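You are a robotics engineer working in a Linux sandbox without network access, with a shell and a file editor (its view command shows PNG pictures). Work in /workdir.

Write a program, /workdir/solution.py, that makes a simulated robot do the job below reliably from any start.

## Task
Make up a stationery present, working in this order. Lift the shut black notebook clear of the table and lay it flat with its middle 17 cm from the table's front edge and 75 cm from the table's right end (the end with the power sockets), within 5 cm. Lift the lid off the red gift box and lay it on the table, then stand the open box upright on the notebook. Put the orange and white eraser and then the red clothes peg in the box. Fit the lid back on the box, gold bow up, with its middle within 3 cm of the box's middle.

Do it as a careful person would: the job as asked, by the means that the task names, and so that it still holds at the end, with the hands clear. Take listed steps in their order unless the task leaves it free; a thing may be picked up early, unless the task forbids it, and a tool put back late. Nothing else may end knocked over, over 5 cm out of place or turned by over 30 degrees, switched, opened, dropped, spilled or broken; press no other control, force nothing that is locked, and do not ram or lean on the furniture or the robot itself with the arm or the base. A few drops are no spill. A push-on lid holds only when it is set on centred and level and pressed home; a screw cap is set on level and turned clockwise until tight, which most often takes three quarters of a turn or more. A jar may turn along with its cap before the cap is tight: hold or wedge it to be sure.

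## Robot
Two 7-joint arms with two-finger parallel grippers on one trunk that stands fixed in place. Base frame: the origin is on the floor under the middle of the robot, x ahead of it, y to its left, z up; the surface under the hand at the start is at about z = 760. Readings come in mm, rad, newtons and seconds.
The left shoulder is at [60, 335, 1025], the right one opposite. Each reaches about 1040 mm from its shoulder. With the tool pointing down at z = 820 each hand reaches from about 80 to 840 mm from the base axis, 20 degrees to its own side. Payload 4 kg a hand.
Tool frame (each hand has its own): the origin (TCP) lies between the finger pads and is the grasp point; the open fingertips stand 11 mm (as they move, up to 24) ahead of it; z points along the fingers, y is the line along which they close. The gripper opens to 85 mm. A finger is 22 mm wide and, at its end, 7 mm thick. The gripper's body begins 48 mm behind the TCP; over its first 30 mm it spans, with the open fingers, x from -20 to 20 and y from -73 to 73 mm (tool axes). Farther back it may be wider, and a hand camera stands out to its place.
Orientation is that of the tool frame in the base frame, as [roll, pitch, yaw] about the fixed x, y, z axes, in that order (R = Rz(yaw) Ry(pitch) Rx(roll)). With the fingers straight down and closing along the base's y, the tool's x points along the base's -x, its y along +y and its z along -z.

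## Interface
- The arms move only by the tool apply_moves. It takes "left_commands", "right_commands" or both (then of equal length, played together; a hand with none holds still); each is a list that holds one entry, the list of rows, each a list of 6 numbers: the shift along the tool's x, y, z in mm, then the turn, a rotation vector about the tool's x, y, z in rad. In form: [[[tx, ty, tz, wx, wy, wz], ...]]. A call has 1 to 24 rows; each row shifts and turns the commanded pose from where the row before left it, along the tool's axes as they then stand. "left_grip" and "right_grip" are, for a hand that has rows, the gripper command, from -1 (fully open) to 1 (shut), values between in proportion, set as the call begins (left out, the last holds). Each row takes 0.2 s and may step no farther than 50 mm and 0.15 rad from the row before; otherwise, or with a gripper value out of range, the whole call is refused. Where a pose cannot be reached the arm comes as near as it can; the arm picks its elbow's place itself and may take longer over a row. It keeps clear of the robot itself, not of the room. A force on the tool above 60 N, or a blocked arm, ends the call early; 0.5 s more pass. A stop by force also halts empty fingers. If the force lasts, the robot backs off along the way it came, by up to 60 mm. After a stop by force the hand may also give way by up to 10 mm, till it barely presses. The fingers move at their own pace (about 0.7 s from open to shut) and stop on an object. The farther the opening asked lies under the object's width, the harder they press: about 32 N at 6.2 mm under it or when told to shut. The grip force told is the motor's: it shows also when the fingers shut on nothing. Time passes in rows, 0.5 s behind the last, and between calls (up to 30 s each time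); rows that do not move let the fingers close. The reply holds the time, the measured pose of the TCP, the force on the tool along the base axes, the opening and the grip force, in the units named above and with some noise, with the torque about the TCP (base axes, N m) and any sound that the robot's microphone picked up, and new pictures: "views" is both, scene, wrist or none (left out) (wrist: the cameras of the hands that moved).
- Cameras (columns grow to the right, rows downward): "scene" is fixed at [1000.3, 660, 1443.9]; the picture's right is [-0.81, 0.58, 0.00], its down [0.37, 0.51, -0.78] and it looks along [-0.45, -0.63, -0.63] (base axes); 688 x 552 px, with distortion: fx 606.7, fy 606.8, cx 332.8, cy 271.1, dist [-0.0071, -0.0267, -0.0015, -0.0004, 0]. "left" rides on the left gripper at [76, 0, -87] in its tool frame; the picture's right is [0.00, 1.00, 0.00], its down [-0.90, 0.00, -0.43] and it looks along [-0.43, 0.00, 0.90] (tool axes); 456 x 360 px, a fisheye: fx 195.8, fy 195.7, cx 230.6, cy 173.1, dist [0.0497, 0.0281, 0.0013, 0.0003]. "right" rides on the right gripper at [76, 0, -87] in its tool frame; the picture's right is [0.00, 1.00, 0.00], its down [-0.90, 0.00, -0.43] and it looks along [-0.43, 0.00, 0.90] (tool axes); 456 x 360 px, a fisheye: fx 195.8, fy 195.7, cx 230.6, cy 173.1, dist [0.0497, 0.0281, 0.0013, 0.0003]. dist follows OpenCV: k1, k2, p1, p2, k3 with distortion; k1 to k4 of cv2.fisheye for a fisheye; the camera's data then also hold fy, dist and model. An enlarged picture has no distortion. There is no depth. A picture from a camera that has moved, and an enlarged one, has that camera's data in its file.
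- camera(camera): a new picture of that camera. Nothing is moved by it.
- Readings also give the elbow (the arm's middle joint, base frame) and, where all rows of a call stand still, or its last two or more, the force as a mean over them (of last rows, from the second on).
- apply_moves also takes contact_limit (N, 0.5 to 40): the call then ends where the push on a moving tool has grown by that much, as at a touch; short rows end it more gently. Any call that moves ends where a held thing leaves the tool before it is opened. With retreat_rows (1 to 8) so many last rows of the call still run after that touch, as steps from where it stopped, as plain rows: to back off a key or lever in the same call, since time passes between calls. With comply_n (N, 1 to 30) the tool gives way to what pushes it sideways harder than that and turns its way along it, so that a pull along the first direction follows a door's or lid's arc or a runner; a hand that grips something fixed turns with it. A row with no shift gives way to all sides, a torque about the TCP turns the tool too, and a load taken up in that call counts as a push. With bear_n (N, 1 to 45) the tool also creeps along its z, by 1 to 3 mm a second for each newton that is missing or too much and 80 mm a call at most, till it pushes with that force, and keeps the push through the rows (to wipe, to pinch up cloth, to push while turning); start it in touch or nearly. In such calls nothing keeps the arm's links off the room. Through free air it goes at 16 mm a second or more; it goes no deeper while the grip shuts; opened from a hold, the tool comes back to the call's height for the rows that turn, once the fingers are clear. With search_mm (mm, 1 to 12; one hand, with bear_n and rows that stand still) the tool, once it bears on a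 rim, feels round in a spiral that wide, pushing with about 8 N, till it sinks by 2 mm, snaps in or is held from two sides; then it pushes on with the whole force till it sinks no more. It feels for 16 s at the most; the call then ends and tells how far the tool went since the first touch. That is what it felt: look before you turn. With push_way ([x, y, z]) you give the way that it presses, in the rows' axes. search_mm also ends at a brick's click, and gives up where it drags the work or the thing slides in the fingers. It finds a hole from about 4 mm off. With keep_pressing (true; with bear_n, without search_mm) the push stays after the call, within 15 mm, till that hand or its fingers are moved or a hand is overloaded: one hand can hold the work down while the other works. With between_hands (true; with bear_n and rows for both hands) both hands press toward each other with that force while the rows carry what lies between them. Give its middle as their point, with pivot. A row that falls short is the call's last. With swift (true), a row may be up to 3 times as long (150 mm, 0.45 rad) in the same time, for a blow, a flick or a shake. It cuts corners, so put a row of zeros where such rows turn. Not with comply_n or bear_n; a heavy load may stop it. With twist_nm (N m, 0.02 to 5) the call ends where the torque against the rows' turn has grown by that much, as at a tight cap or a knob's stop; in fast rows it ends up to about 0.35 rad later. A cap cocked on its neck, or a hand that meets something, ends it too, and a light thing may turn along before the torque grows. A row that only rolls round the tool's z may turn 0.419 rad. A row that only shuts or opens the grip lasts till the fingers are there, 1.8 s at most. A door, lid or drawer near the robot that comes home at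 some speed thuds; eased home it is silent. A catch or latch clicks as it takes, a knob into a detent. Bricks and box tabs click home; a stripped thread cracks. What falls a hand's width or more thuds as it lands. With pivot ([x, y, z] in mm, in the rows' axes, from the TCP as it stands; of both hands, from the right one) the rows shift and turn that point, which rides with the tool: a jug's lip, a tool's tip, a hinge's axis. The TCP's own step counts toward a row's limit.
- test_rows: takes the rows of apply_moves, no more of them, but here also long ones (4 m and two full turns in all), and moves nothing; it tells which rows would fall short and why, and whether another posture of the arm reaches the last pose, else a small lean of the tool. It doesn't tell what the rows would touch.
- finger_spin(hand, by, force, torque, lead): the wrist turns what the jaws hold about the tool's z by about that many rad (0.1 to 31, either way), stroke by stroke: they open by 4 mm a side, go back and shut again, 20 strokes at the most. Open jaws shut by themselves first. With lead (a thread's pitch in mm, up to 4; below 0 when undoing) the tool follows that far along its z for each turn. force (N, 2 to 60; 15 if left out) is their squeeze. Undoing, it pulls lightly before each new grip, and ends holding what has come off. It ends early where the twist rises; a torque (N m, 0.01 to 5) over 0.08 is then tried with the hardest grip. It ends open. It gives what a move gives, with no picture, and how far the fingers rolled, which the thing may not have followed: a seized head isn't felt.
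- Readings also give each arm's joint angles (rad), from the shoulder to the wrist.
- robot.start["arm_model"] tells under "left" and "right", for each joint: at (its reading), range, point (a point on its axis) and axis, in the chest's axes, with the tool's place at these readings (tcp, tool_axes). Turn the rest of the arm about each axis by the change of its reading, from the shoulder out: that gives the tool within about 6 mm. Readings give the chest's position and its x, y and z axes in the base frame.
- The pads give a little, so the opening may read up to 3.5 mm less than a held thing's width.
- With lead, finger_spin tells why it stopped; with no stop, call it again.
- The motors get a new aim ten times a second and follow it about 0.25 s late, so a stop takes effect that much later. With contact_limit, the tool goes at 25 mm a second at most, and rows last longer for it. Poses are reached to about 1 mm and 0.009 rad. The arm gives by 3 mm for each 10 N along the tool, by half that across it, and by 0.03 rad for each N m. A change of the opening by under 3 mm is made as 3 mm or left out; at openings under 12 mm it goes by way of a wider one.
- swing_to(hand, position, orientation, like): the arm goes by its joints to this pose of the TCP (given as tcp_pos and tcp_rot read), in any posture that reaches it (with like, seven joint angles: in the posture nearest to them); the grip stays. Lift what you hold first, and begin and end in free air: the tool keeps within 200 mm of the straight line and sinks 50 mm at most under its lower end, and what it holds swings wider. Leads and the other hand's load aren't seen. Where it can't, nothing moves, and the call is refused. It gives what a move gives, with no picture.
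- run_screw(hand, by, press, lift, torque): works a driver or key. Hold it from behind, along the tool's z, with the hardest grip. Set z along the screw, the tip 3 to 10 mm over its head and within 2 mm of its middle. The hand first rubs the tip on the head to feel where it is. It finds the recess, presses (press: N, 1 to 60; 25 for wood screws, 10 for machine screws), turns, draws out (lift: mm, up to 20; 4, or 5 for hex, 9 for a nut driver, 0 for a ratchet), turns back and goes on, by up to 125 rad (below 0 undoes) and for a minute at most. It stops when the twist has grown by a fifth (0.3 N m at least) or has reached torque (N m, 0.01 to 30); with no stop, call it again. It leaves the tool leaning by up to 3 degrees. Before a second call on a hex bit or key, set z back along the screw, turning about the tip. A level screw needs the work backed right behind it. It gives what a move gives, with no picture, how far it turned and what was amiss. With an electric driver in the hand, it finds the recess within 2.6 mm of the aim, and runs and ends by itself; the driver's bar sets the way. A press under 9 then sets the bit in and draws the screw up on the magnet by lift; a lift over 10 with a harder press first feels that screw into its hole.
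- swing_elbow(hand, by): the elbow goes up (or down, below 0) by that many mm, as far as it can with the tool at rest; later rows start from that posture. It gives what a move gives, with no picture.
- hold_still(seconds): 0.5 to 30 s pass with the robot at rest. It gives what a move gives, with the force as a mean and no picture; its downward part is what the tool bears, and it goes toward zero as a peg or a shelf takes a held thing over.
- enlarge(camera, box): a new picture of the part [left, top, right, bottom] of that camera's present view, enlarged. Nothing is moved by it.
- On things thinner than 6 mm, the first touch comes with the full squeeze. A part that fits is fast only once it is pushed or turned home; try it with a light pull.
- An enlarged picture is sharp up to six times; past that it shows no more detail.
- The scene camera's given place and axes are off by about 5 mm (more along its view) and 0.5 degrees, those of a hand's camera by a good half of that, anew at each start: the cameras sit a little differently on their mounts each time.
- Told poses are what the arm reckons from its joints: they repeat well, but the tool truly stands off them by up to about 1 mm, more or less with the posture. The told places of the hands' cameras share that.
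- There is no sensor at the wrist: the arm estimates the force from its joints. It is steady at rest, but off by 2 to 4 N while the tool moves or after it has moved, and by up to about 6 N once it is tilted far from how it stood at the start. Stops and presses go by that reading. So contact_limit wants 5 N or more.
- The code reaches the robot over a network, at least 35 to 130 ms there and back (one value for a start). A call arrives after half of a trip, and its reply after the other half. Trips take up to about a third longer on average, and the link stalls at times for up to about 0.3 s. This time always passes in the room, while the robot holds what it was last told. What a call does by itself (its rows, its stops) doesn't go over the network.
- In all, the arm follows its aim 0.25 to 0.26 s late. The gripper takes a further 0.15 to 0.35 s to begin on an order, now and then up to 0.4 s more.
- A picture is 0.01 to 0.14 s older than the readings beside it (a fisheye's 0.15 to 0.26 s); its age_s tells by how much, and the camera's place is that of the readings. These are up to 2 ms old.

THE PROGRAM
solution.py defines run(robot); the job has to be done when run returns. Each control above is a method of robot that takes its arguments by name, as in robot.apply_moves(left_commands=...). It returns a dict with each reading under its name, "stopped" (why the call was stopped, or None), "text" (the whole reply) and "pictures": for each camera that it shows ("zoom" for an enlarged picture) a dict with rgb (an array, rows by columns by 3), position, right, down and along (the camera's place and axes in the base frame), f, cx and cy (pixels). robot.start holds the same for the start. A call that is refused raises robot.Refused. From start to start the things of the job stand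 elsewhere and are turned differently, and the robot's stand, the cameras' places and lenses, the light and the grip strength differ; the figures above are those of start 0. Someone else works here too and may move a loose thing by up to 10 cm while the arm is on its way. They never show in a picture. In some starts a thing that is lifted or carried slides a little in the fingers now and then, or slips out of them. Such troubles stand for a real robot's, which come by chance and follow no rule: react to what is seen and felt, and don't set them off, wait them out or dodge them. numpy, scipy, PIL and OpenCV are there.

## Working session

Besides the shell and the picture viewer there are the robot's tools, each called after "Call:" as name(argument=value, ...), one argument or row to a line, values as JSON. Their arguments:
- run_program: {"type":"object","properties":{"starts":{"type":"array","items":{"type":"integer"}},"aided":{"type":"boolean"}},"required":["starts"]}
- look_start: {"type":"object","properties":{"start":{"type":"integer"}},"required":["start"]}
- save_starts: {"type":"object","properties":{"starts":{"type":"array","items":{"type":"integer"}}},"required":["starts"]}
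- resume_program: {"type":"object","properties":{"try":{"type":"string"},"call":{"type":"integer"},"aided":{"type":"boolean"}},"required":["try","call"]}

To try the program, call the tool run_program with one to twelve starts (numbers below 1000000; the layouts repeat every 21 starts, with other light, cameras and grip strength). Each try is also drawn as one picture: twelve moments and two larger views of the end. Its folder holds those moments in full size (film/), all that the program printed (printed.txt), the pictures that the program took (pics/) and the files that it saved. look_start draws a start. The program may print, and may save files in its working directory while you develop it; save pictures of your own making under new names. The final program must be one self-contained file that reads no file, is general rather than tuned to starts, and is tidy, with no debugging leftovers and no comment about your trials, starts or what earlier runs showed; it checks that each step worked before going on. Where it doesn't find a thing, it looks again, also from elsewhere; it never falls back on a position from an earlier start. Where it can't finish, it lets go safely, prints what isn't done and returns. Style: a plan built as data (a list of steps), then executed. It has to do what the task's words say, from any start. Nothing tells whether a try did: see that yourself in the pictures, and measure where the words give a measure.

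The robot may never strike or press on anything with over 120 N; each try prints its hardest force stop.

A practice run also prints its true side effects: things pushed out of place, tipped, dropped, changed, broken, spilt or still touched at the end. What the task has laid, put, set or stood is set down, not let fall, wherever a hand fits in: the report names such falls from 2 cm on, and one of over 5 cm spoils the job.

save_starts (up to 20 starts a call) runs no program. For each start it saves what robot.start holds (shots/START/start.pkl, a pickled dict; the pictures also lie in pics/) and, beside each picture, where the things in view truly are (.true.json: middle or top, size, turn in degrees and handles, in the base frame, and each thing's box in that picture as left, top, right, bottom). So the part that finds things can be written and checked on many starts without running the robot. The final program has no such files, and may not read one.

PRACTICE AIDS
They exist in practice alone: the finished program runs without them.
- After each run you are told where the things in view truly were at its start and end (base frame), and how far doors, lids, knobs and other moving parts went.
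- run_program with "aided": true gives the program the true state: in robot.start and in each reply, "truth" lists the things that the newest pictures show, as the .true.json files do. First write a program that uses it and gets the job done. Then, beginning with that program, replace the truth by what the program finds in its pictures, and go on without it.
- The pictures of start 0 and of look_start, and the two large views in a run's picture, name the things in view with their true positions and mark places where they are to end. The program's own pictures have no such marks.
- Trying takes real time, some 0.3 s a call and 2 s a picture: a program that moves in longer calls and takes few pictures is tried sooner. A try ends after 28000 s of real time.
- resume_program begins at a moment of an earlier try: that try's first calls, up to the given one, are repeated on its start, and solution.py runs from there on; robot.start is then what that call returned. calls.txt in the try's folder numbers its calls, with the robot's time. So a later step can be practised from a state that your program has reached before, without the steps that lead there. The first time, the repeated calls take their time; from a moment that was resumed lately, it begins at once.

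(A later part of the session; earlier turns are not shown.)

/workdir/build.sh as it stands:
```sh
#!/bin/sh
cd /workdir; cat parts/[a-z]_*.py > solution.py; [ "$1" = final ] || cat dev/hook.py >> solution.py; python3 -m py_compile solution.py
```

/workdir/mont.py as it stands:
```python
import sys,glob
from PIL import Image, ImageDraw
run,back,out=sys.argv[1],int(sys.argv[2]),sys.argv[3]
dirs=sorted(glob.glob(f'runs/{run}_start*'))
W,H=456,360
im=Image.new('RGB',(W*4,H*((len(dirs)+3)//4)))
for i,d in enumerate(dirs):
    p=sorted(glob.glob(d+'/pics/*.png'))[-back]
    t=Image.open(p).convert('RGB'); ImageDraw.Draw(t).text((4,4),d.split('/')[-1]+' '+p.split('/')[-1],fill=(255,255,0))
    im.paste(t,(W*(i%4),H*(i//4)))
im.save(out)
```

View /workdir/v/inc.png

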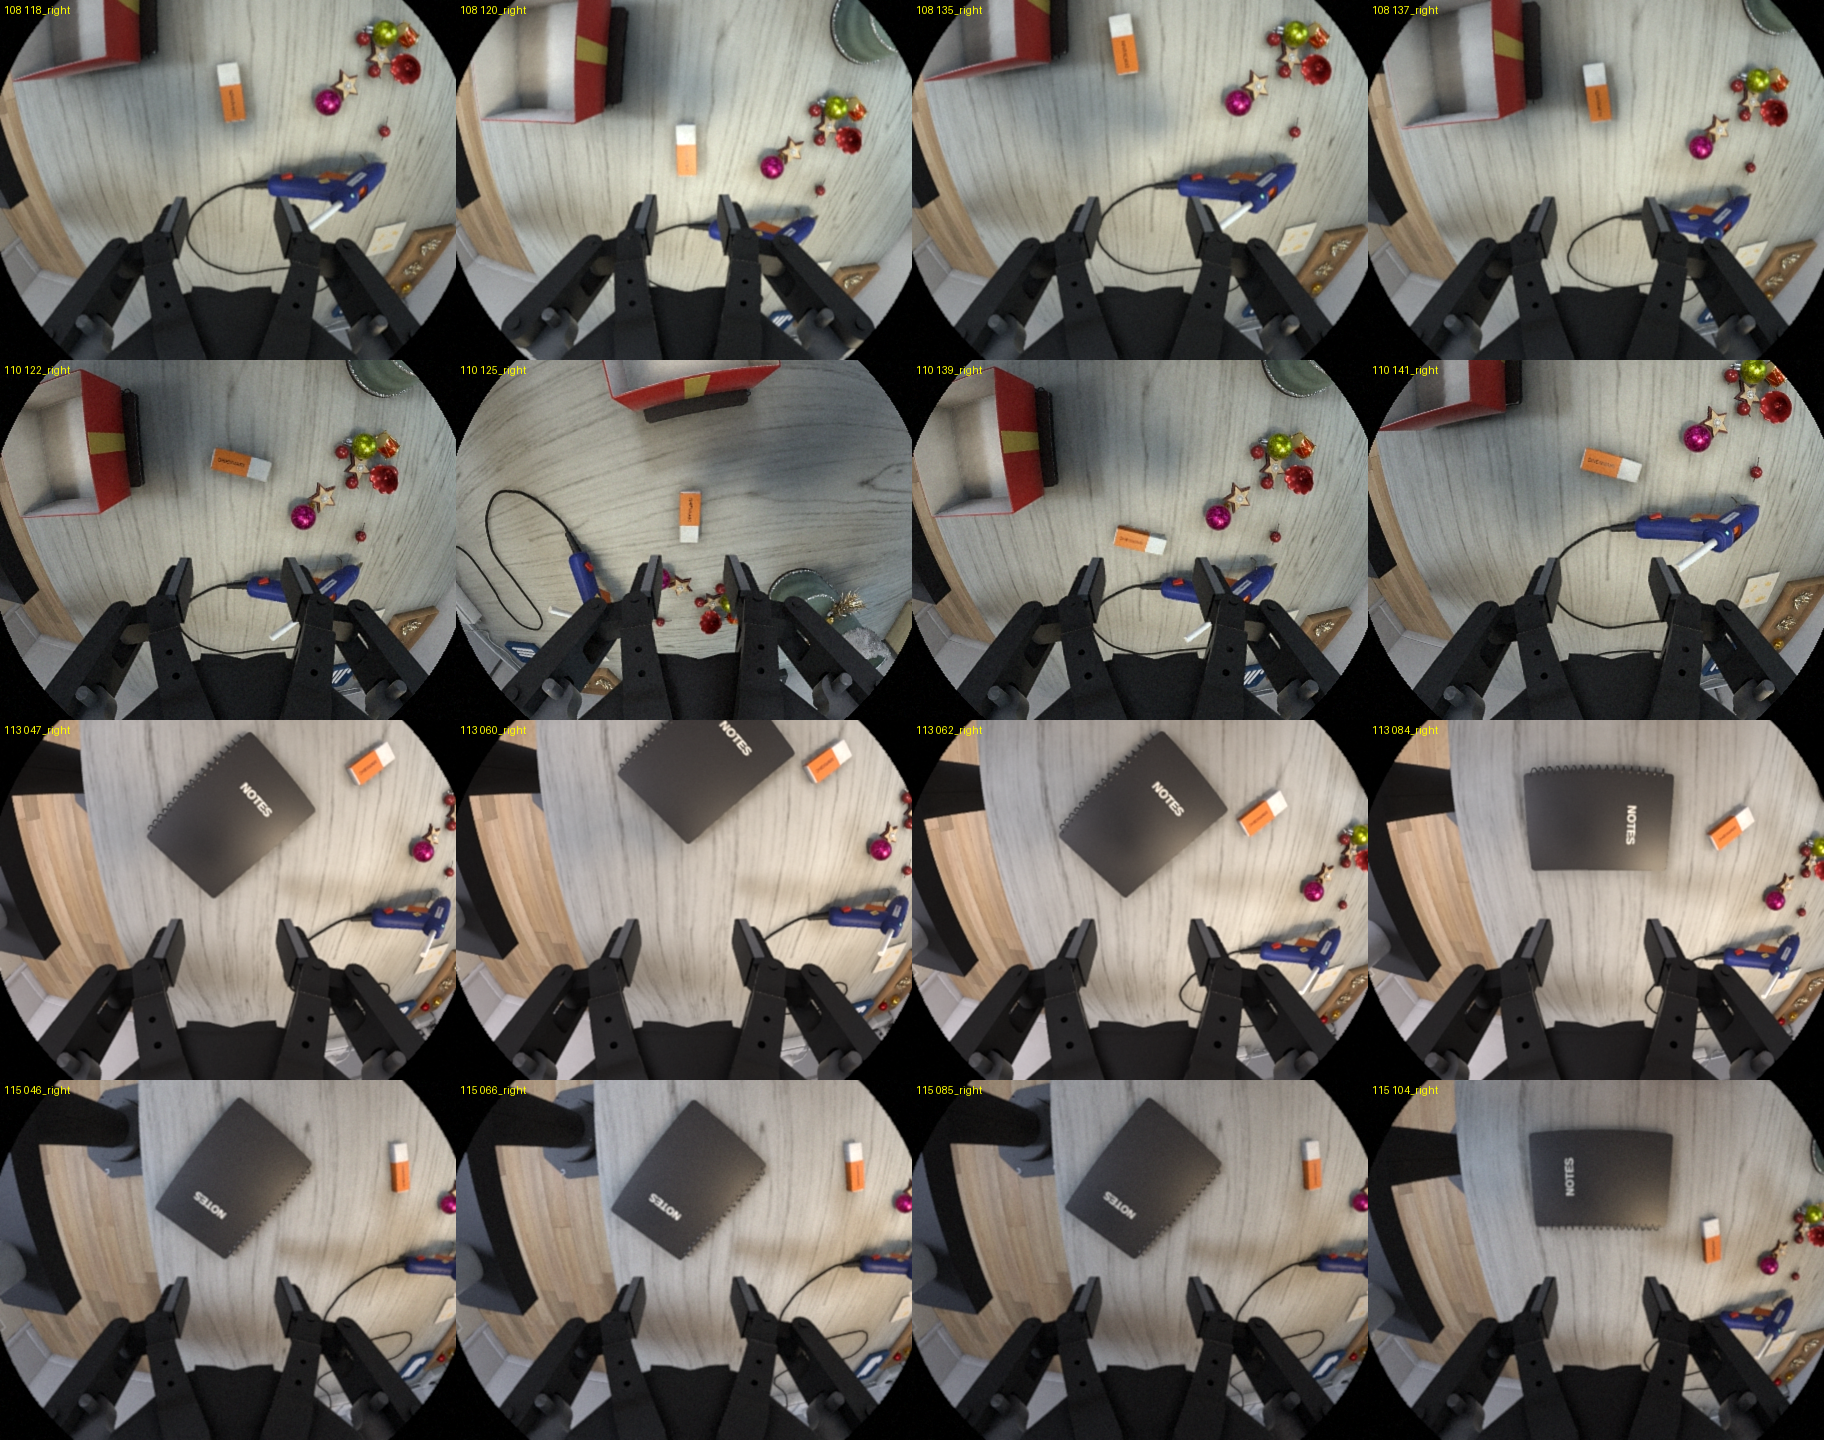

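Call:
run_program(
  starts=[117,118,119,120,121,122,123,124,125,136,157,178],
)

```text
start 117: the program ran to its end; ended at 294 s after 147 calls; force stops 0; side effects: none; picture: runs/026_start117/film.png
truly, at the start (base frame, mm): notebook middle [551.0, -215.0, 766.0], turned 176.0 degrees; front strip top [490.0, 0.0, 760.0], turned -90.0 degrees; box lid middle [630.0, 150.0, 822.0], turned -90.0 degrees; craft table middle [795.0, 0.0, 380.0], turned -90.0 degrees; gift box middle [630.0, 150.0, 791.0], turned -90.0 degrees; eraser middle [735.0, -115.0, 766.0], turned 102.0 degrees; clothes peg middle [589.0, 484.0, 764.0], turned -127.0 degrees; red clothes peg leg middle [592.0, 477.0, 764.0], turned to -0.0 degrees (shut 0.0, open 15.0); hot glue stick middle [797.0, -257.0, 834.0], turned 11.0 degrees
truly, at the end (base frame, mm): notebook middle [538.0, -69.0, 766.0], turned 180.0 degrees; box lid middle [544.0, -73.0, 835.0], turned -91.0 degrees; craft table middle [795.0, 0.0, 380.0], turned -90.0 degrees; gift box middle [543.0, -73.0, 804.0], turned -90.0 degrees; wrapped sweet middle [671.0, 651.0, 772.0], turned -99.0 degrees; wrapped sweet middle [707.0, 651.0, 772.0], turned -90.0 degrees; glue gun cord middle [746.0, -487.0, 766.0]
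truly, parts that move: red clothes peg leg turns from 0 (shut) to 15 (open) degrees: -0 at the start, -0 to -0 on the way, -0 at the end; glue gun trigger turns from 0 (shut) to 20 (open) degrees: -0 at the start, -0 to -0 on the way, -0 at the end; glue gun stand turns from 55 (shut) to 0 (open) degrees: -0 at the start, -0 to -0 on the way, -0 at the end; glue gun switch turns from -12 (shut) to 12 (open) degrees: 12 at the start, 12 to 12 on the way, 12 at the end
The present is made up.

start 118: the program ran to its end; ended at 303 s after 148 calls; force stops 0; side effects: none; picture: runs/026_start118/film.png
truly, at the start (base frame, mm): notebook middle [466.0, -199.0, 766.0], turned -136.0 degrees; front strip top [490.0, -50.0, 760.0], turned -90.0 degrees; box lid middle [630.0, 100.0, 822.0], turned -90.0 degrees; craft table middle [795.0, -50.0, 380.0], turned -90.0 degrees; gift box middle [630.0, 100.0, 791.0], turned -90.0 degrees; eraser middle [705.0, -158.0, 766.0], turned 75.0 degrees; clothes peg middle [439.0, 168.0, 764.0], turned -46.0 degrees; red clothes peg leg middle [446.0, 170.0, 764.0], turned to -0.0 degrees (shut 0.0, open 15.0)
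truly, at the end (base frame, mm): notebook middle [538.0, -115.0, 766.0], turned 180.0 degrees; front strip top [490.0, -50.0, 760.0], turned -90.0 degrees; box lid middle [543.0, -119.0, 835.0], turned -90.0 degrees; craft table middle [795.0, -50.0, 380.0], turned -90.0 degrees; gift box middle [542.0, -119.0, 804.0], turned -90.0 degrees; glue gun cord middle [746.0, -537.0, 766.0]
truly, parts that move: red clothes peg leg turns from 0 (shut) to 15 (open) degrees: -0 at the start, -0 to -0 on the way, -0 at the end; glue gun switch turns from -12 (shut) to 12 (open) degrees: 12 at the start, 12 to 12 on the way, 12 at the end; glue gun trigger turns from 0 (shut) to 20 (open) degrees: -0 at the start, -0 to -0 on the way, -0 at the end; glue gun stand turns from 55 (shut) to 0 (open) degrees: -0 at the start, -0 to -0 on the way, -0 at the end
The present is made up.

start 119: the program ran to its end; ended at 300 s after 149 calls; force stops 0; side effects: none; picture: runs/026_start119/film.png
truly, at the start (base frame, mm): notebook middle [483.0, -391.0, 766.0], turned 28.0 degrees; front strip top [490.0, -50.0, 760.0], turned -90.0 degrees; box lid middle [630.0, 100.0, 822.0], turned -90.0 degrees; craft table middle [795.0, -50.0, 380.0], turned -90.0 degrees; gift box middle [630.0, 100.0, 791.0], turned -90.0 degrees; eraser middle [718.0, -199.0, 766.0], turned -113.0 degrees; clothes peg middle [516.0, 235.0, 764.0], turned 99.0 degrees; red clothes peg leg middle [509.0, 238.0, 764.0], turned to -0.0 degrees (shut 0.0, open 15.0); glue gun switch middle [756.0, -301.0, 782.0], turned to 12.0 degrees (shut -12.0, open 12.0); hot glue stick middle [797.0, -307.0, 834.0], turned 11.0 degrees; glue gun middle [808.0, -305.0, 800.0], turned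 11.0 degrees; glue gun trigger middle [814.0, -304.0, 788.0], turned to -0.0 degrees (shut 0.0, open 20.0); glitter bauble middle [799.0, -213.0, 775.0], turned 41.0 degrees
truly, at the end (base frame, mm): notebook middle [532.0, -122.0, 766.0], turned 0.0 degrees; front strip top [490.0, -50.0, 760.0], turned -90.0 degrees; box lid middle [542.0, -126.0, 835.0], turned -91.0 degrees; craft table middle [795.0, -50.0, 380.0], turned -90.0 degrees; gift box middle [541.0, -126.0, 804.0], turned -91.0 degrees; glue gun cord middle [746.0, -537.0, 766.0]
truly, parts that move: red clothes peg leg turns from 0 (shut) to 15 (open) degrees: -0 at the start, -0 to -0 on the way, -0 at the end; glue gun switch turns from -12 (shut) to 12 (open) degrees: 12 at the start, 12 to 12 on the way, 12 at the end; glue gun trigger turns from 0 (shut) to 20 (open) degrees: -0 at the start, -0 to -0 on the way, -0 at the end; glue gun stand turns from 55 (shut) to 0 (open) degrees: -0 at the start, -0 to -0 on the way, -0 at the end
The present is made up.

start 120: the program ran to its end; ended at 326 s after 162 calls; force stops 0; side effects: none; picture: runs/026_start120/film.png
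truly, at the start (base frame, mm): notebook middle [554.0, -542.0, 766.0], turned -77.0 degrees; front strip top [540.0, -50.0, 760.0], turned -90.0 degrees; box lid middle [680.0, 100.0, 822.0], turned -90.0 degrees; craft table middle [845.0, -50.0, 380.0], turned -90.0 degrees; gift box middle [680.0, 100.0, 791.0], turned -90.0 degrees; eraser middle [674.0, -283.0, 766.0], turned -65.0 degrees; clothes peg middle [512.0, 165.0, 764.0], turned 117.0 degrees; red clothes peg leg middle [504.0, 166.0, 764.0], turned to -0.0 degrees (shut 0.0, open 15.0); glue gun switch middle [806.0, -301.0, 782.0], turned to 12.0 degrees (shut -12.0, open 12.0); hot glue stick middle [847.0, -307.0, 834.0], turned 11.0 degrees
truly, at the end (base frame, mm): notebook middle [587.0, -116.0, 766.0], turned -90.0 degrees; front strip top [540.0, -50.0, 760.0], turned -90.0 degrees; box lid middle [592.0, -123.0, 835.0], turned -90.0 degrees; craft table middle [845.0, -50.0, 380.0], turned -90.0 degrees; gift box middle [591.0, -123.0, 804.0], turned -90.0 degrees
truly, parts that move: red clothes peg leg turns from 0 (shut) to 15 (open) degrees: -0 at the start, -0 to -0 on the way, -0 at the end; glue gun switch turns from -12 (shut) to 12 (open) degrees: 12 at the start, 12 to 12 on the way, 12 at the end; glue gun feed collar slides from 0 (shut) to 4 (open) mm: -0 at the start, -0 to -0 on the way, -0 at the end; glue gun trigger turns from 0 (shut) to 20 (open) degrees: -0 at the start, -0 to -0 on the way, -0 at the end; glue gun stand turns from 55 (shut) to 0 (open) degrees: -0 at the start, -0 to -0 on the way, -0 at the end
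put the eraser in the box: stopped in row 8 (right hand): the held thing left the tool; the commanded pose is now the measured one
The present is made up.

start 121: the program ran to its end; ended at 298 s after 146 calls; force stops 0; side effects: none; picture: runs/026_start121/film.png
truly, at the start (base frame, mm): notebook middle [562.0, -287.0, 766.0], turned 111.0 degrees; front strip top [540.0, -100.0, 760.0], turned -90.0 degrees; box lid middle [680.0, 50.0, 822.0], turned -90.0 degrees; craft table middle [845.0, -100.0, 380.0], turned -90.0 degrees; gift box middle [680.0, 50.0, 791.0], turned -90.0 degrees; eraser middle [699.0, -338.0, 766.0], turned 146.0 degrees; clothes peg middle [539.0, 117.0, 764.0], turned 42.0 degrees; red clothes peg leg middle [538.0, 124.0, 764.0], turned to -0.0 degrees (shut 0.0, open 15.0); glue gun switch middle [806.0, -351.0, 782.0], turned to 12.0 degrees (shut -12.0, open 12.0); hot glue stick middle [847.0, -357.0, 834.0], turned 11.0 degrees
truly, at the end (base frame, mm): notebook middle [586.0, -164.0, 766.0], turned 90.0 degrees; front strip top [540.0, -100.0, 760.0], turned -90.0 degrees; box lid middle [593.0, -169.0, 835.0], turned -91.0 degrees; craft table middle [845.0, -100.0, 380.0], turned -90.0 degrees; gift box middle [592.0, -169.0, 804.0], turned -91.0 degrees
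truly, parts that move: red clothes peg leg turns from 0 (shut) to 15 (open) degrees: -0 at the start, -0 to -0 on the way, -0 at the end; glue gun switch turns from -12 (shut) to 12 (open) degrees: 12 at the start, 12 to 12 on the way, 12 at the end; glue gun feed collar slides from 0 (shut) to 4 (open) mm: -0 at the start, -0 to -0 on the way, -0 at the end; glue gun trigger turns from 0 (shut) to 20 (open) degrees: -0 at the start, -0 to -0 on the way, -0 at the end; glue gun stand turns from 55 (shut) to 0 (open) degrees: -0 at the start, -0 to -0 on the way, -0 at the end
The present is made up.

start 122: the program ran to its end; ended at 303 s after 146 calls; force stops 0; side effects: none; picture: runs/026_start122/film.png
truly, at the start (base frame, mm): notebook middle [515.0, -50.0, 766.0], turned -95.0 degrees; front strip top [540.0, 0.0, 760.0], turned -90.0 degrees; box lid middle [680.0, 150.0, 822.0], turned -90.0 degrees; craft table middle [845.0, 0.0, 380.0], turned -90.0 degrees; gift box middle [680.0, 150.0, 791.0], turned -90.0 degrees; eraser middle [696.0, -227.0, 766.0], turned 146.0 degrees; clothes peg middle [582.0, 465.0, 764.0], turned 12.0 degrees; red clothes peg leg middle [584.0, 472.0, 764.0], turned to -0.0 degrees (shut 0.0, open 15.0)
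truly, at the end (base frame, mm): notebook middle [583.0, -76.0, 766.0], turned -90.0 degrees; front strip top [540.0, 0.0, 760.0], turned -90.0 degrees; box lid middle [590.0, -84.0, 835.0], turned -90.0 degrees; craft table middle [845.0, 0.0, 380.0], turned -90.0 degrees; gift box middle [590.0, -85.0, 804.0], turned -90.0 degrees
truly, parts that move: red clothes peg leg turns from 0 (shut) to 15 (open) degrees: -0 at the start, -0 to -0 on the way, -0 at the end; glue gun switch turns from -12 (shut) to 12 (open) degrees: 12 at the start, 12 to 12 on the way, 12 at the end; glue gun trigger turns from 0 (shut) to 20 (open) degrees: -0 at the start, -0 to -0 on the way, -0 at the end; glue gun stand turns from 55 (shut) to 0 (open) degrees: -0 at the start, -0 to -0 on the way, -0 at the end
The present is made up.

start 123: the program ran to its end; ended at 315 s after 154 calls; force stops 0; side effects: none; picture: runs/026_start123/film.png
truly, at the start (base frame, mm): notebook middle [443.0, -480.0, 766.0], turned 51.0 degrees; front strip top [490.0, -50.0, 760.0], turned -90.0 degrees; box lid middle [630.0, 100.0, 822.0], turned -90.0 degrees; craft table middle [795.0, -50.0, 380.0], turned -90.0 degrees; gift box middle [630.0, 100.0, 791.0], turned -90.0 degrees; eraser middle [696.0, -152.0, 766.0], turned -72.0 degrees; clothes peg middle [456.0, 443.0, 764.0], turned 21.0 degrees; hot glue stick middle [797.0, -307.0, 834.0], turned 11.0 degrees; glue gun switch middle [756.0, -301.0, 782.0], turned to 12.0 degrees (shut -12.0, open 12.0); glitter bauble middle [799.0, -213.0, 775.0], turned 41.0 degrees; glue gun middle [808.0, -305.0, 800.0], turned 11.0 degrees; glue gun trigger middle [814.0, -304.0, 788.0], turned to -0.0 degrees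 (shut 0.0, open 20.0); wooden star middle [822.0, -194.0, 765.0], turned -170.0 degrees; frosted craft berry middle [838.0, -139.0, 768.0], turned -104.0 degrees
truly, at the end (base frame, mm): notebook middle [534.0, -114.0, 766.0], turned -1.0 degrees; front strip top [490.0, -50.0, 760.0], turned -90.0 degrees; box lid middle [546.0, -120.0, 835.0], turned -91.0 degrees; craft table middle [795.0, -50.0, 380.0], turned -90.0 degrees; gift box middle [545.0, -120.0, 804.0], turned -91.0 degrees
truly, parts that move: glue gun switch turns from -12 (shut) to 12 (open) degrees: 12 at the start, 12 to 12 on the way, 12 at the end; glue gun trigger turns from 0 (shut) to 20 (open) degrees: -0 at the start, -0 to -0 on the way, -0 at the end; red clothes peg leg turns from 0 (shut) to 15 (open) degrees: -0 at the start, -0 to -0 on the way, -0 at the end; glue gun stand turns from 55 (shut) to 0 (open) degrees: -0 at the start, -0 to -0 on the way, -0 at the end
The present is made up.

start 124: the program ran to its end; ended at 321 s after 156 calls; force stops 0; side effects: none; picture: runs/026_start124/film.png
truly, at the start (base frame, mm): notebook middle [485.0, -516.0, 766.0], turned 76.0 degrees; front strip top [490.0, -100.0, 760.0], turned -90.0 degrees; box lid middle [630.0, 50.0, 822.0], turned -90.0 degrees; craft table middle [795.0, -100.0, 380.0], turned -90.0 degrees; gift box middle [630.0, 50.0, 791.0], turned -90.0 degrees; eraser middle [704.0, -228.0, 766.0], turned 172.0 degrees; clothes peg middle [516.0, 50.0, 764.0], turned -134.0 degrees; red clothes peg leg middle [518.0, 43.0, 764.0], turned to -0.0 degrees (shut 0.0, open 15.0); gold fir sprig middle [863.0, -31.0, 834.0], turned -138.0 degrees; mirror bauble middle [894.0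, -57.0, 834.0], turned 140.0 degrees; glue gun switch middle [756.0, -351.0, 782.0], turned to 12.0 degrees (shut -12.0, open 12.0); hot glue stick middle [797.0, -357.0, 834.0], turned 11.0 degrees
truly, at the end (base frame, mm): notebook middle [539.0, -167.0, 766.0], turned 90.0 degrees; front strip top [490.0, -100.0, 760.0], turned -90.0 degrees; box lid middle [545.0, -172.0, 835.0], turned -91.0 degrees; craft table middle [795.0, -100.0, 380.0], turned -90.0 degrees; gift box middle [544.0, -172.0, 804.0], turned -91.0 degrees
truly, parts that move: red clothes peg leg turns from 0 (shut) to 15 (open) degrees: -0 at the start, -0 to -0 on the way, -0 at the end; glue gun switch turns from -12 (shut) to 12 (open) degrees: 12 at the start, 12 to 12 on the way, 12 at the end; glue gun trigger turns from 0 (shut) to 20 (open) degrees: -0 at the start, -0 to -0 on the way, -0 at the end; glue gun stand turns from 55 (shut) to 0 (open) degrees: -0 at the start, -0 to -0 on the way, -0 at the end
The present is made up.

start 125: the program ran to its end; ended at 315 s after 155 calls; force stops 0; side effects: none; picture: runs/026_start125/film.png
truly, at the start (base frame, mm): notebook middle [421.0, -486.0, 766.0], turned 5.0 degrees; front strip top [490.0, 0.0, 760.0], turned -90.0 degrees; box lid middle [630.0, 150.0, 822.0], turned -90.0 degrees; craft table middle [795.0, 0.0, 380.0], turned -90.0 degrees; gift box middle [630.0, 150.0, 791.0], turned -90.0 degrees; eraser middle [742.0, -29.0, 766.0], turned 82.0 degrees; clothes peg middle [401.0, 248.0, 764.0], turned 10.0 degrees; red clothes peg leg middle [403.0, 255.0, 764.0], turned to -0.0 degrees (shut 0.0, open 15.0)
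truly, at the end (base frame, mm): notebook middle [536.0, -68.0, 766.0], turned 0.0 degrees; front strip top [490.0, 0.0, 760.0], turned -90.0 degrees; box lid middle [546.0, -71.0, 835.0], turned -90.0 degrees; craft table middle [795.0, 0.0, 380.0], turned -90.0 degrees; gift box middle [545.0, -71.0, 804.0], turned -90.0 degrees; glue gun cord middle [746.0, -487.0, 766.0]
truly, parts that move: red clothes peg leg turns from 0 (shut) to 15 (open) degrees: -0 at the start, -0 to -0 on the way, -0 at the end; glue gun trigger turns from 0 (shut) to 20 (open) degrees: -0 at the start, -0 to -0 on the way, -0 at the end; glue gun switch turns from -12 (shut) to 12 (open) degrees: 12 at the start, 12 to 12 on the way, 12 at the end
The present is made up.

start 136: the program ran to its end; ended at 339 s after 165 calls; force stops 0; side effects: none; picture: runs/026_start136/film.png
truly, at the start (base frame, mm): notebook middle [520.0, -219.0, 766.0], turned 141.0 degrees; front strip top [540.0, -50.0, 760.0], turned -90.0 degrees; box lid middle [680.0, 100.0, 822.0], turned -90.0 degrees; craft table middle [845.0, -50.0, 380.0], turned -90.0 degrees; gift box middle [680.0, 100.0, 791.0], turned -90.0 degrees; eraser middle [732.0, -180.0, 766.0], turned 108.0 degrees; clothes peg middle [467.0, 387.0, 764.0], turned 0.0 degrees; red clothes peg leg middle [471.0, 393.0, 764.0], turned to -0.0 degrees (shut 0.0, open 15.0)
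truly, at the end (base frame, mm): notebook middle [587.0, -122.0, 766.0], turned 90.0 degrees; box lid middle [594.0, -126.0, 835.0], turned -91.0 degrees; craft table middle [845.0, -50.0, 380.0], turned -90.0 degrees; gift box middle [594.0, -126.0, 804.0], turned -91.0 degrees; wrapped sweet middle [721.0, 601.0, 772.0], turned -99.0 degrees
truly, parts that move: red clothes peg leg turns from 0 (shut) to 15 (open) degrees: -0 at the start, -0 to -0 on the way, -0 at the end; glue gun trigger turns from 0 (shut) to 20 (open) degrees: -0 at the start, -0 to -0 on the way, -0 at the end; glue gun switch turns from -12 (shut) to 12 (open) degrees: 12 at the start, 12 to 12 on the way, 12 at the end; glue gun stand turns from 55 (shut) to 0 (open) degrees: -0 at the start, -0 to -0 on the way, -0 at the end
lift the notebook and lay it at its place: stopped in row 10 (left hand): the held thing left the tool; the commanded pose is now the measured one
The present is made up.

start 157: the program ran to its end; ended at 302 s after 145 calls; force stops 0; side effects: none; picture: runs/026_start157/film.png
truly, at the start (base frame, mm): notebook middle [520.0, -219.0, 766.0], turned 141.0 degrees; front strip top [540.0, -50.0, 760.0], turned -90.0 degrees; box lid middle [680.0, 100.0, 822.0], turned -90.0 degrees; craft table middle [845.0, -50.0, 380.0], turned -90.0 degrees; gift box middle [680.0, 100.0, 791.0], turned -90.0 degrees; eraser middle [732.0, -180.0, 766.0], turned 108.0 degrees; clothes peg middle [467.0, 387.0, 764.0], turned 0.0 degrees; red clothes peg leg middle [471.0, 393.0, 764.0], turned to -0.0 degrees (shut 0.0, open 15.0)
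truly, at the end (base frame, mm): notebook middle [589.0, -118.0, 766.0], turned 90.0 degrees; front strip top [540.0, -50.0, 760.0], turned -90.0 degrees; box lid middle [597.0, -121.0, 835.0], turned -91.0 degrees; craft table middle [845.0, -50.0, 380.0], turned -90.0 degrees; gift box middle [597.0, -122.0, 804.0], turned -91.0 degrees
truly, parts that move: red clothes peg leg turns from 0 (shut) to 15 (open) degrees: -0 at the start, -0 to -0 on the way, -0 at the end; glue gun switch turns from -12 (shut) to 12 (open) degrees: 12 at the start, 12 to 12 on the way, 12 at the end; glue gun trigger turns from 0 (shut) to 20 (open) degrees: -0 at the start, -0 to -0 on the way, -0 at the end; glue gun stand turns from 55 (shut) to 0 (open) degrees: -0 at the start, -0 to -0 on the way, -0 at the end
The present is made up.

start 178: the program ran to its end; ended at 299 s after 151 calls; force stops 0; side effects: none; picture: runs/026_start178/film.png
truly, at the start (base frame, mm): notebook middle [520.0, -219.0, 766.0], turned 141.0 degrees; front strip top [540.0, -50.0, 760.0], turned -90.0 degrees; box lid middle [680.0, 100.0, 822.0], turned -90.0 degrees; craft table middle [845.0, -50.0, 380.0], turned -90.0 degrees; gift box middle [680.0, 100.0, 791.0], turned -90.0 degrees; eraser middle [732.0, -180.0, 766.0], turned 108.0 degrees; clothes peg middle [467.0, 387.0, 764.0], turned 0.0 degrees; red clothes peg leg middle [471.0, 393.0, 764.0], turned to -0.0 degrees (shut 0.0, open 15.0)
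truly, at the end (base frame, mm): notebook middle [586.0, -116.0, 766.0], turned 90.0 degrees; box lid middle [594.0, -118.0, 835.0], turned -90.0 degrees; craft table middle [845.0, -50.0, 380.0], turned -90.0 degrees; gift box middle [593.0, -118.0, 804.0], turned -90.0 degrees
truly, parts that move: red clothes peg leg turns from 0 (shut) to 15 (open) degrees: -0 at the start, -0 to -0 on the way, -0 at the end; glue gun trigger turns from 0 (shut) to 20 (open) degrees: -0 at the start, -0 to -0 on the way, -0 at the end; glue gun switch turns from -12 (shut) to 12 (open) degrees: 12 at the start, 12 to 12 on the way, 12 at the end; glue gun stand turns from 55 (shut) to 0 (open) degrees: -0 at the start, -0 to -0 on the way, -0 at the end
stand the box on the notebook: the gift box has moved
The present is made up.
```

```bash
cd /workdir && cp solution.py final_026.py && python3 mont.py 026 4 v/m026.png && ./build.sh && cat lg.py && grep -l "lift the notebook" runs/*/printed.txt | while read f; do echo $f: $(grep "lift the notebook" $f | cut -c42-120); done
```

```text
import sys,glob,re
# lg.py RUNDIR-prefix section-substring
for d in sorted(glob.glob('runs/'+sys.argv[1]+'*')):
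    on=False;print('#####',d)
    for l in open(d+'/log.txt'):
        if l.startswith('== ') and not l.startswith('== ->'):on=any(k in l for k in sys.argv[2:])
        if on and not re.search(r'camera \{|swing|== ->',l):print(re.sub(r" +"," ",l.rstrip().replace("'","").replace('apply ','').replace('.0,',',').replace('.0]',']').replace('_grip','').replace('contact_limit','cl').replace('<run_path>.Trouble','').replace('{} ',''))[:210])
runs/012_start0/printed.txt: : the fingertips did not come down on the notebook : stopped in row 3 (right hand): the held thing left the tool; the commanded po : the fingertips did not come down on the notebook
runs/015_start10/printed.txt: : the fingers met something beside the notebook
runs/017_start26/printed.txt: : the fingers met something beside the notebook
runs/018_start45/printed.txt: : stopped in row 5 (left hand): the held thing left the tool; the commanded pos
runs/020_start52/printed.txt: : the fingers met something beside the notebook
runs/024_start76/printed.txt: : stopped in row 5 (left hand): the held thing left the tool; the commanded pos
runs/024_start77/printed.txt: : the fingers met something beside the notebook
runs/025_start113/printed.txt: : the fingers met something beside the notebook
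runs/025_start115/printed.txt: : stopped in row 8 (left hand): the held thing left the tool; the commanded pos : stopped in row 6 (left hand): the held thing left the tool; the commanded pos
runs/026_start136/printed.txt: : stopped in row 10 (left hand): the held thing left the tool; the commanded po
```

View /workdir/v/m026.png

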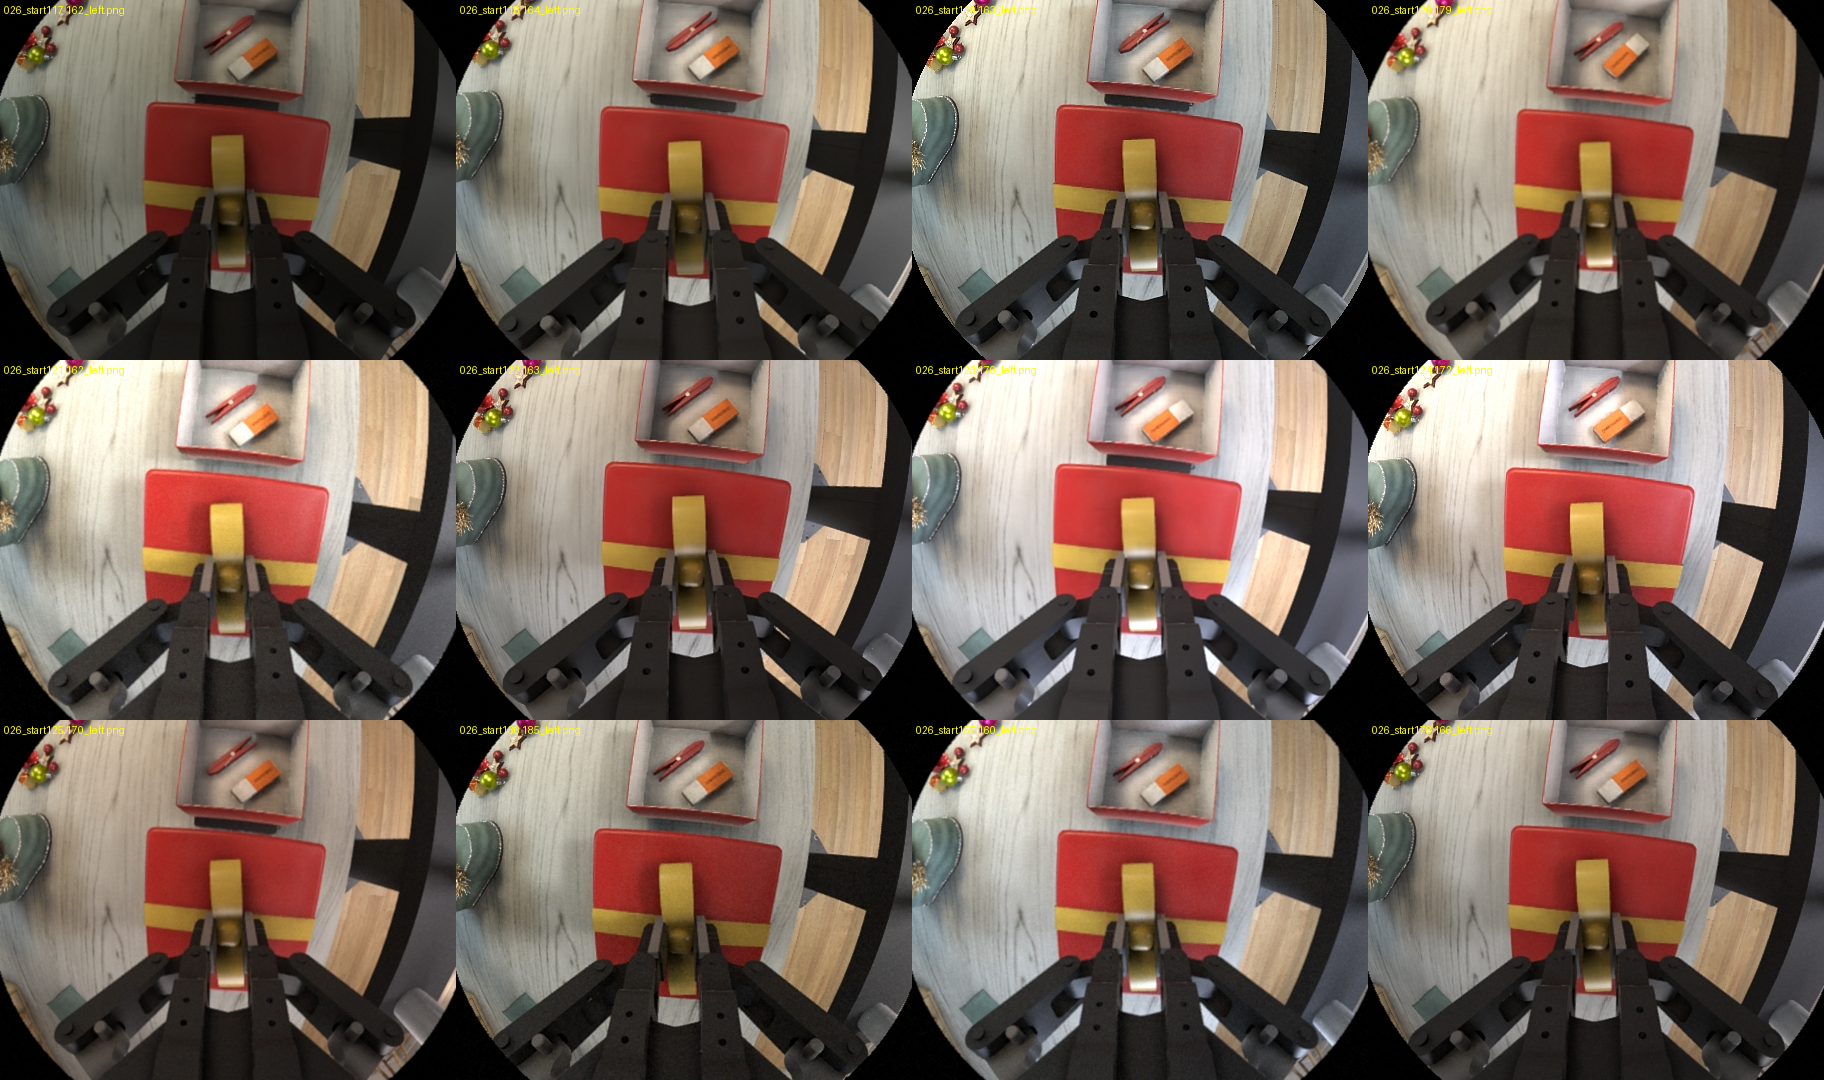

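Call:
run_program(
  starts=[115,136],
  aided=true,
)

```text
start 115: the program ran to its end; ended at 365 s after 178 calls; force stops 0; side effects: none; picture: runs/027_start115/film.png
truly, at the start (base frame, mm): notebook middle [520.0, -219.0, 766.0], turned 141.0 degrees; front strip top [540.0, -50.0, 760.0], turned -90.0 degrees; box lid middle [680.0, 100.0, 822.0], turned -90.0 degrees; craft table middle [845.0, -50.0, 380.0], turned -90.0 degrees; gift box middle [680.0, 100.0, 791.0], turned -90.0 degrees; eraser middle [732.0, -180.0, 766.0], turned 108.0 degrees; clothes peg middle [467.0, 387.0, 764.0], turned 0.0 degrees; red clothes peg leg middle [471.0, 393.0, 764.0], turned to -0.0 degrees (shut 0.0, open 15.0)
truly, at the end (base frame, mm): notebook middle [585.0, -113.0, 766.0], turned 90.0 degrees; box lid middle [591.0, -116.0, 835.0], turned -91.0 degrees; craft table middle [845.0, -50.0, 380.0], turned -90.0 degrees; gift box middle [590.0, -116.0, 804.0], turned -91.0 degrees; wrapped sweet middle [721.0, 601.0, 772.0], turned -99.0 degrees
truly, parts that move: red clothes peg leg turns from 0 (shut) to 15 (open) degrees: -0 at the start, -0 to -0 on the way, -0 at the end; glue gun trigger turns from 0 (shut) to 20 (open) degrees: -0 at the start, -0 to -0 on the way, -0 at the end; glue gun switch turns from -12 (shut) to 12 (open) degrees: 12 at the start, 12 to 12 on the way, 12 at the end; glue gun stand turns from 55 (shut) to 0 (open) degrees: -0 at the start, -0 to -0 on the way, -0 at the end
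lift the notebook and lay it at its place: stopped in row 4 (left hand): the held thing left the tool; the commanded pose is now the measured one
put the eraser in the box: the fingers did not close on the eraser
The present is made up.
calls 178

start 136: the program ran to its end; ended at 331 s after 160 calls; force stops 0; side effects: none; picture: runs/027_start136/film.png
truly, at the start (base frame, mm): notebook middle [520.0, -219.0, 766.0], turned 141.0 degrees; front strip top [540.0, -50.0, 760.0], turned -90.0 degrees; box lid middle [680.0, 100.0, 822.0], turned -90.0 degrees; craft table middle [845.0, -50.0, 380.0], turned -90.0 degrees; gift box middle [680.0, 100.0, 791.0], turned -90.0 degrees; eraser middle [732.0, -180.0, 766.0], turned 108.0 degrees; clothes peg middle [467.0, 387.0, 764.0], turned 0.0 degrees; red clothes peg leg middle [471.0, 393.0, 764.0], turned to -0.0 degrees (shut 0.0, open 15.0)
truly, at the end (base frame, mm): notebook middle [588.0, -122.0, 766.0], turned 90.0 degrees; box lid middle [592.0, -125.0, 835.0], turned -91.0 degrees; craft table middle [845.0, -50.0, 380.0], turned -90.0 degrees; gift box middle [592.0, -126.0, 804.0], turned -91.0 degrees; wrapped sweet middle [721.0, 601.0, 772.0], turned -99.0 degrees
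truly, parts that move: red clothes peg leg turns from 0 (shut) to 15 (open) degrees: -0 at the start, -0 to -0 on the way, -0 at the end; glue gun trigger turns from 0 (shut) to 20 (open) degrees: -0 at the start, -0 to -0 on the way, -0 at the end; glue gun switch turns from -12 (shut) to 12 (open) degrees: 12 at the start, 12 to 12 on the way, 12 at the end; glue gun stand turns from 55 (shut) to 0 (open) degrees: -0 at the start, -0 to -0 on the way, -0 at the end
lift the notebook and lay it at its place: stopped in row 7 (left hand): the held thing left the tool; the commanded pose is now the measured one
The present is made up.
calls 160
```

```bash
cd /workdir && python3 lg.py 027 "lift the notebook" | cut -c1-200; python3 lg.py 024_start76 "lift the notebook" | cut -c1-200 | head -24
```

```text
##### runs/027_start115
== lift the notebook and lay it at its place
 35 t65 {right: -0.41} r [ 519 -278 890] F[1 1 1] w60.5
 36 t66 {right: -0.41} r [ 519 -278 890] F[1 1 1] w60.5
 see notebook 0.89 [ 517.5 -217.4 773.4] yaw 50.7 lean [-0.6 -1. ]
 38 t71 {left: -0.41, right: -0.41} l [ 454 -165 890] F[-1 1 2] w60.5 r [ 582 -270 890] F[ 0 -1 0] w60.5
 39 t76 {cl: 7.0} l [ 454 -166 781] F[0 0 1] w60.5 r [ 582 -270 781] F[2 1 0] w60.1
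 40 t77 l [ 454 -166 782] F[0 0 0] w60.5 r [ 582 -270 781] F[2 1 0] w60.1
 41 t80 l [ 464 -175 780] F[-10 10 6] w61.2 r [ 571 -263 782] F[ 9 -7 -2] w60.5
 TRUE notebook [518, -218, 767] 140.0 0 [760, 774]
 42 t82 l [ 464 -176 782] F[-12 10 7] w54.8 r [ 570 -264 783] F[11 -9 -2] w60.5
 43 t85 l [ 464 -176 782] F[-13 11 10] w53.2 r [ 571 -264 783] F[ 14 -10 -1] w60.5
 44 t86 l [ 464 -175 802] F[0 0 1] w59.6 r [ 570 -261 813] F[ 1 1 -1] w60.5 stopped in row 4 (left hand): the held thing left the tool; the comman
 45 t88 {cl: 10} l [ 464 -175 781] F[0 0 1] w59.6 r [ 570 -262 792] F[2 0 0] w60.1
 46 t89 l [ 450 -164 782] F[0 0 1] w59.6 r [ 584 -274 792] F[1 0 1] w60.5
!! recover stopped in row 4 (left hand): the held thing left the tool; the commanded pose is now the measured one
 47 t92 l [ 450 -164 889] F[0 1 1] w59.6
 48 t94 r [ 584 -274 890] F[ 1 -1 0] w60.5
 49 t98 {left: -0.41} l [340 480 949] F[-1 0 1] w59.6
 51 t104 {right: -0.41} r [ 518 -279 890] F[0 1 0] w60.1
 see notebook 0.85 [ 516.5 -216.4 773.1] yaw 50.2 lean [-0. -0.7]
 53 t109 {left: -0.41, right: -0.41} l [ 453 -164 889] F[1 0 1] w59.6 r [ 580 -271 890] F[1 0 0] w60.5
 54 t114 {cl: 7.0} l [ 454 -164 781] F[0 0 0] w59.6 r [ 579 -270 781] F[ 2 -1 1] w60.1
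 55 t115 l [ 454 -164 781] F[0 0 0] w59.6 r [ 579 -270 781] F[ 2 -1 1] w60.1
 56 t118 l [ 464 -173 780] F[-10 9 6] w60.5 r [ 569 -263 782] F[ 9 -8 -1] w60.5
 57 t120 l [ 464 -173 780] F[-12 11 7] w60.7 r [ 570 -262 783] F[ 9 -9 -1] w60.5
 58 t122 l [ 464 -175 780] F[-12 10 6] w62.5 r [ 570 -263 783] F[ 13 -11 -1] w60.5
 59 t124 l [ 464 -174 829] F[-11 11 -2] w60.1 r [ 569 -262 839] F[13 -9 -1] w60.5
 TRUE notebook [516, -217, 819] 140.0 4 [808, 830]
 60 t127 l [587 -44 832] F[-2 14 -1] w60.5 r [ 585 -182 836] F[ 3 -14 0] w60.7
 TRUE notebook [586, -113, 820] 90.0 1 [812, 827]
 61 t130 l [586 -45 780] F[-2 14 5] w60.7 r [ 585 -182 782] F[ 2 -15 3] w60.7
 TRUE notebook [586, -113, 767] 90.0 0 [760, 773]
 62 t132 l [585 -36 781] F[0 1 2] w60.5 r [ 584 -190 781] F[3 0 0] w60.5
 63 t134 l [584 -36 890] F[0 1 1] w60.5 r [ 584 -190 889] F[1 0 1] w60.1
 64 t138 {left: -0.41} l [340 480 950] F[0 1 0] w60.5
 66 t145 {right: -0.41} r [ 584 -175 890] F[0 0 1] w60.5
 67 t146 {right: -0.41} r [ 584 -175 889] F[0 0 0] w60.5
 see notebook 0.86 [ 583.7 -110.5 773.3] yaw 0.1 lean [-1.6 -0.2]
##### runs/027_start136
== lift the notebook and lay it at its place
 35 t68 {right: -0.41} r [ 518 -278 889] F[1 2 0] w60.1
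 36 t69 {right: -0.41} r [ 518 -278 890] F[1 2 0] w60.1
 see notebook 0.90 [ 517.4 -217.9 773.5] yaw 50.4 lean [-0.1 -0.4]
 38 t74 {left: -0.41, right: -0.41} l [ 454 -165 889] F[ 0 -1 -2] w60.5 r [ 581 -270 890] F[0 2 0] w60.5
 39 t79 {cl: 7.0} l [ 454 -166 781] F[1 1 0] w60.5 r [ 581 -270 781] F[0 3 0] w60.1
 40 t80 l [ 454 -166 782] F[1 1 0] w60.5 r [ 581 -270 782] F[0 3 0] w60.1
 41 t84 l [ 465 -175 780] F[-9 9 2] w61.2 r [ 571 -263 782] F[ 9 -6 0] w60.5
 TRUE notebook [518, -218, 767] 140.0 0 [760, 774]
 42 t86 l [ 465 -175 781] F[-12 10 4] w55.8 r [ 571 -263 784] F[12 -8 0] w60.5
 43 t88 l [ 464 -174 823] F[ 0 -1 -2] w60.5 r [ 570 -262 831] F[0 2 0] w60.5 stopped in row 7 (left hand): the held thing left the tool; the comman
 44 t90 {cl: 10} l [ 465 -174 782] F[0 1 0] w60.5 r [ 570 -262 790] F[1 2 0] w60.5
 45 t92 l [ 452 -164 782] F[ 1 0 -1] w60.5 r [ 582 -273 790] F[0 4 0] w60.5
!! recover stopped in row 7 (left hand): the held thing left the tool; the commanded pose is now the measured one
 46 t94 l [ 452 -164 890] F[ 0 -1 -3] w60.5
 47 t96 r [ 583 -272 891] F[0 4 0] w60.5
 48 t101 {left: -0.41} l [341 481 948] F[0 0 0] w60.5
 50 t107 {right: -0.41} r [ 518 -279 890] F[1 2 1] w60.5
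 see notebook 0.89 [ 516.4 -217.3 773. ] yaw 49.8 lean [-0.1 -0.4]
 52 t112 {left: -0.41, right: -0.41} l [ 454 -164 890] F[ 1 0 -3] w60.5 r [ 580 -270 891] F[0 3 0] w60.1
 53 t117 {cl: 7.0} l [ 454 -165 781] F[ 1 0 -1] w60.5 r [ 580 -270 782] F[-1 1 0] w60.1
 54 t118 l [ 454 -165 782] F[ 1 0 -1] w60.5 r [ 580 -270 782] F[-1 2 0] w60.1
 55 t121 l [ 464 -174 781] F[-10 11 4] w61.2 r [ 570 -263 783] F[ 9 -6 1] w60.5
 56 t124 l [ 464 -174 781] F[-10 10 2] w56.9 r [ 570 -264 784] F[12 -7 1] w60.5
 57 t126 l [ 464 -174 830] F[-9 9 -5] w60.1 r [ 569 -263 839] F[10 -7 1] w60.5
 TRUE notebook [517, -218, 820] 140.0 4 [810, 830]
 58 t130 l [589 -53 832] F[-3 10 -3] w60.1 r [ 588 -191 837] F[ 3 -10 0] w60.5
 TRUE notebook [589, -122, 820] 89.0 1 [812, 827]
 59 t133 l [589 -53 780] F[-1 11 2] w60.5 r [ 588 -192 782] F[ 2 -8 2] w60.5
 TRUE notebook [589, -122, 766] 89.0 0 [760, 773]
 60 t135 l [588 -46 781] F[ 0 -1 0] w60.1 r [ 586 -198 782] F[1 2 1] w60.5
 61 t137 l [588 -46 890] F[ 1 1 -2] w60.1 r [ 586 -198 890] F[1 3 1] w60.5
 62 t140 {left: -0.41} l [340 480 949] F[ 2 0 -1] w60.1
 64 t147 {right: -0.41} r [ 587 -183 890] F[0 2 0] w60.5
 65 t148 {right: -0.41} r [ 587 -183 890] F[0 2 0] w60.5
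 see notebook 0.90 [ 586.5 -120.3 773.7] yaw -1.0 lean [-1.8 0.4]
##### runs/024_start76
== lift the notebook and lay it at its place
 35 t68 {right: -0.41} r [ 465 -263 890] F[ 0 -3 0] w60.5
 36 t69 {right: -0.41} r [ 465 -262 890] F[ 0 -3 0] w60.5
 see notebook 0.88 [ 465.6 -202.4 773.9] yaw 133.1 lean [ 1.4 -2.6]
 38 t74 {left: -0.41, right: -0.41} l [ 396 -127 890] F[2 0 0] w60.5 r [ 536 -278 890] F[ 1 -2 0] w60.5
 39 t79 {cl: 7.0} l [ 396 -128 782] F[1 0 2] w60.5 r [ 535 -277 782] F[-1 -2 1] w60.5
 40 t81 l [ 396 -128 782] F[1 0 2] w60.5 r [ 535 -277 782] F[-1 -1 1] w60.5
 41 t84 l [ 405 -138 781] F[-7 10 6] w61.2 r [ 527 -268 782] F[ 8 -12 0] w60.5
 TRUE notebook [467, -201, 767] -137.0 0 [760, 774]
 42 t86 l [ 406 -138 782] F[-9 12 8] w56.8 r [ 527 -268 783] F[ 9 -15 0] w60.5
 43 t88 l [ 406 -137 811] F[ 0 -1 0] w59.6 r [ 526 -267 818] F[-2 -2 0] w60.0 stopped in row 5 (left hand): the held thing left the tool; the comman
 TRUE notebook [469, -200, 766] -137.0 0 [760, 773]
 44 t90 {cl: 10} l [ 405 -136 782] F[0 0 1] w59.6 r [ 526 -268 790] F[-1 -3 2] w60.5
 45 t91 l [ 394 -125 782] F[1 0 0] w59.6 r [ 537 -280 789] F[-2 -2 1] w60.5
!! recover stopped in row 5 (left hand): the held thing left the tool; the commanded pose is now the measured one
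 46 t94 l [ 394 -125 890] F[1 1 0] w59.6
 47 t96 r [ 538 -280 890] F[-1 -2 -1] w60.5
 48 t99 {left: -0.41} l [340 481 950] F[ 2 -1 0] w59.6
 50 t105 {right: -0.41} r [ 467 -264 891] F[-1 -2 1] w60.5
 see notebook 0.88 [ 468.7 -203.5 773.4] yaw 132.8 lean [ 1. -2.3]
 52 t110 {left: -0.41, right: -0.41} l [ 399 -128 890] F[3 0 1] w59.6 r [ 539 -279 890] F[ 0 -3 0] w60.5
 53 t115 {cl: 7.0} l [ 400 -128 782] F[2 0 2] w59.6 r [ 539 -279 782] F[ 0 -4 1] w60.0
 54 t116 l [ 400 -128 782] F[2 0 1] w59.6 r [ 539 -279 782] F[ 0 -4 1] w60.0
```

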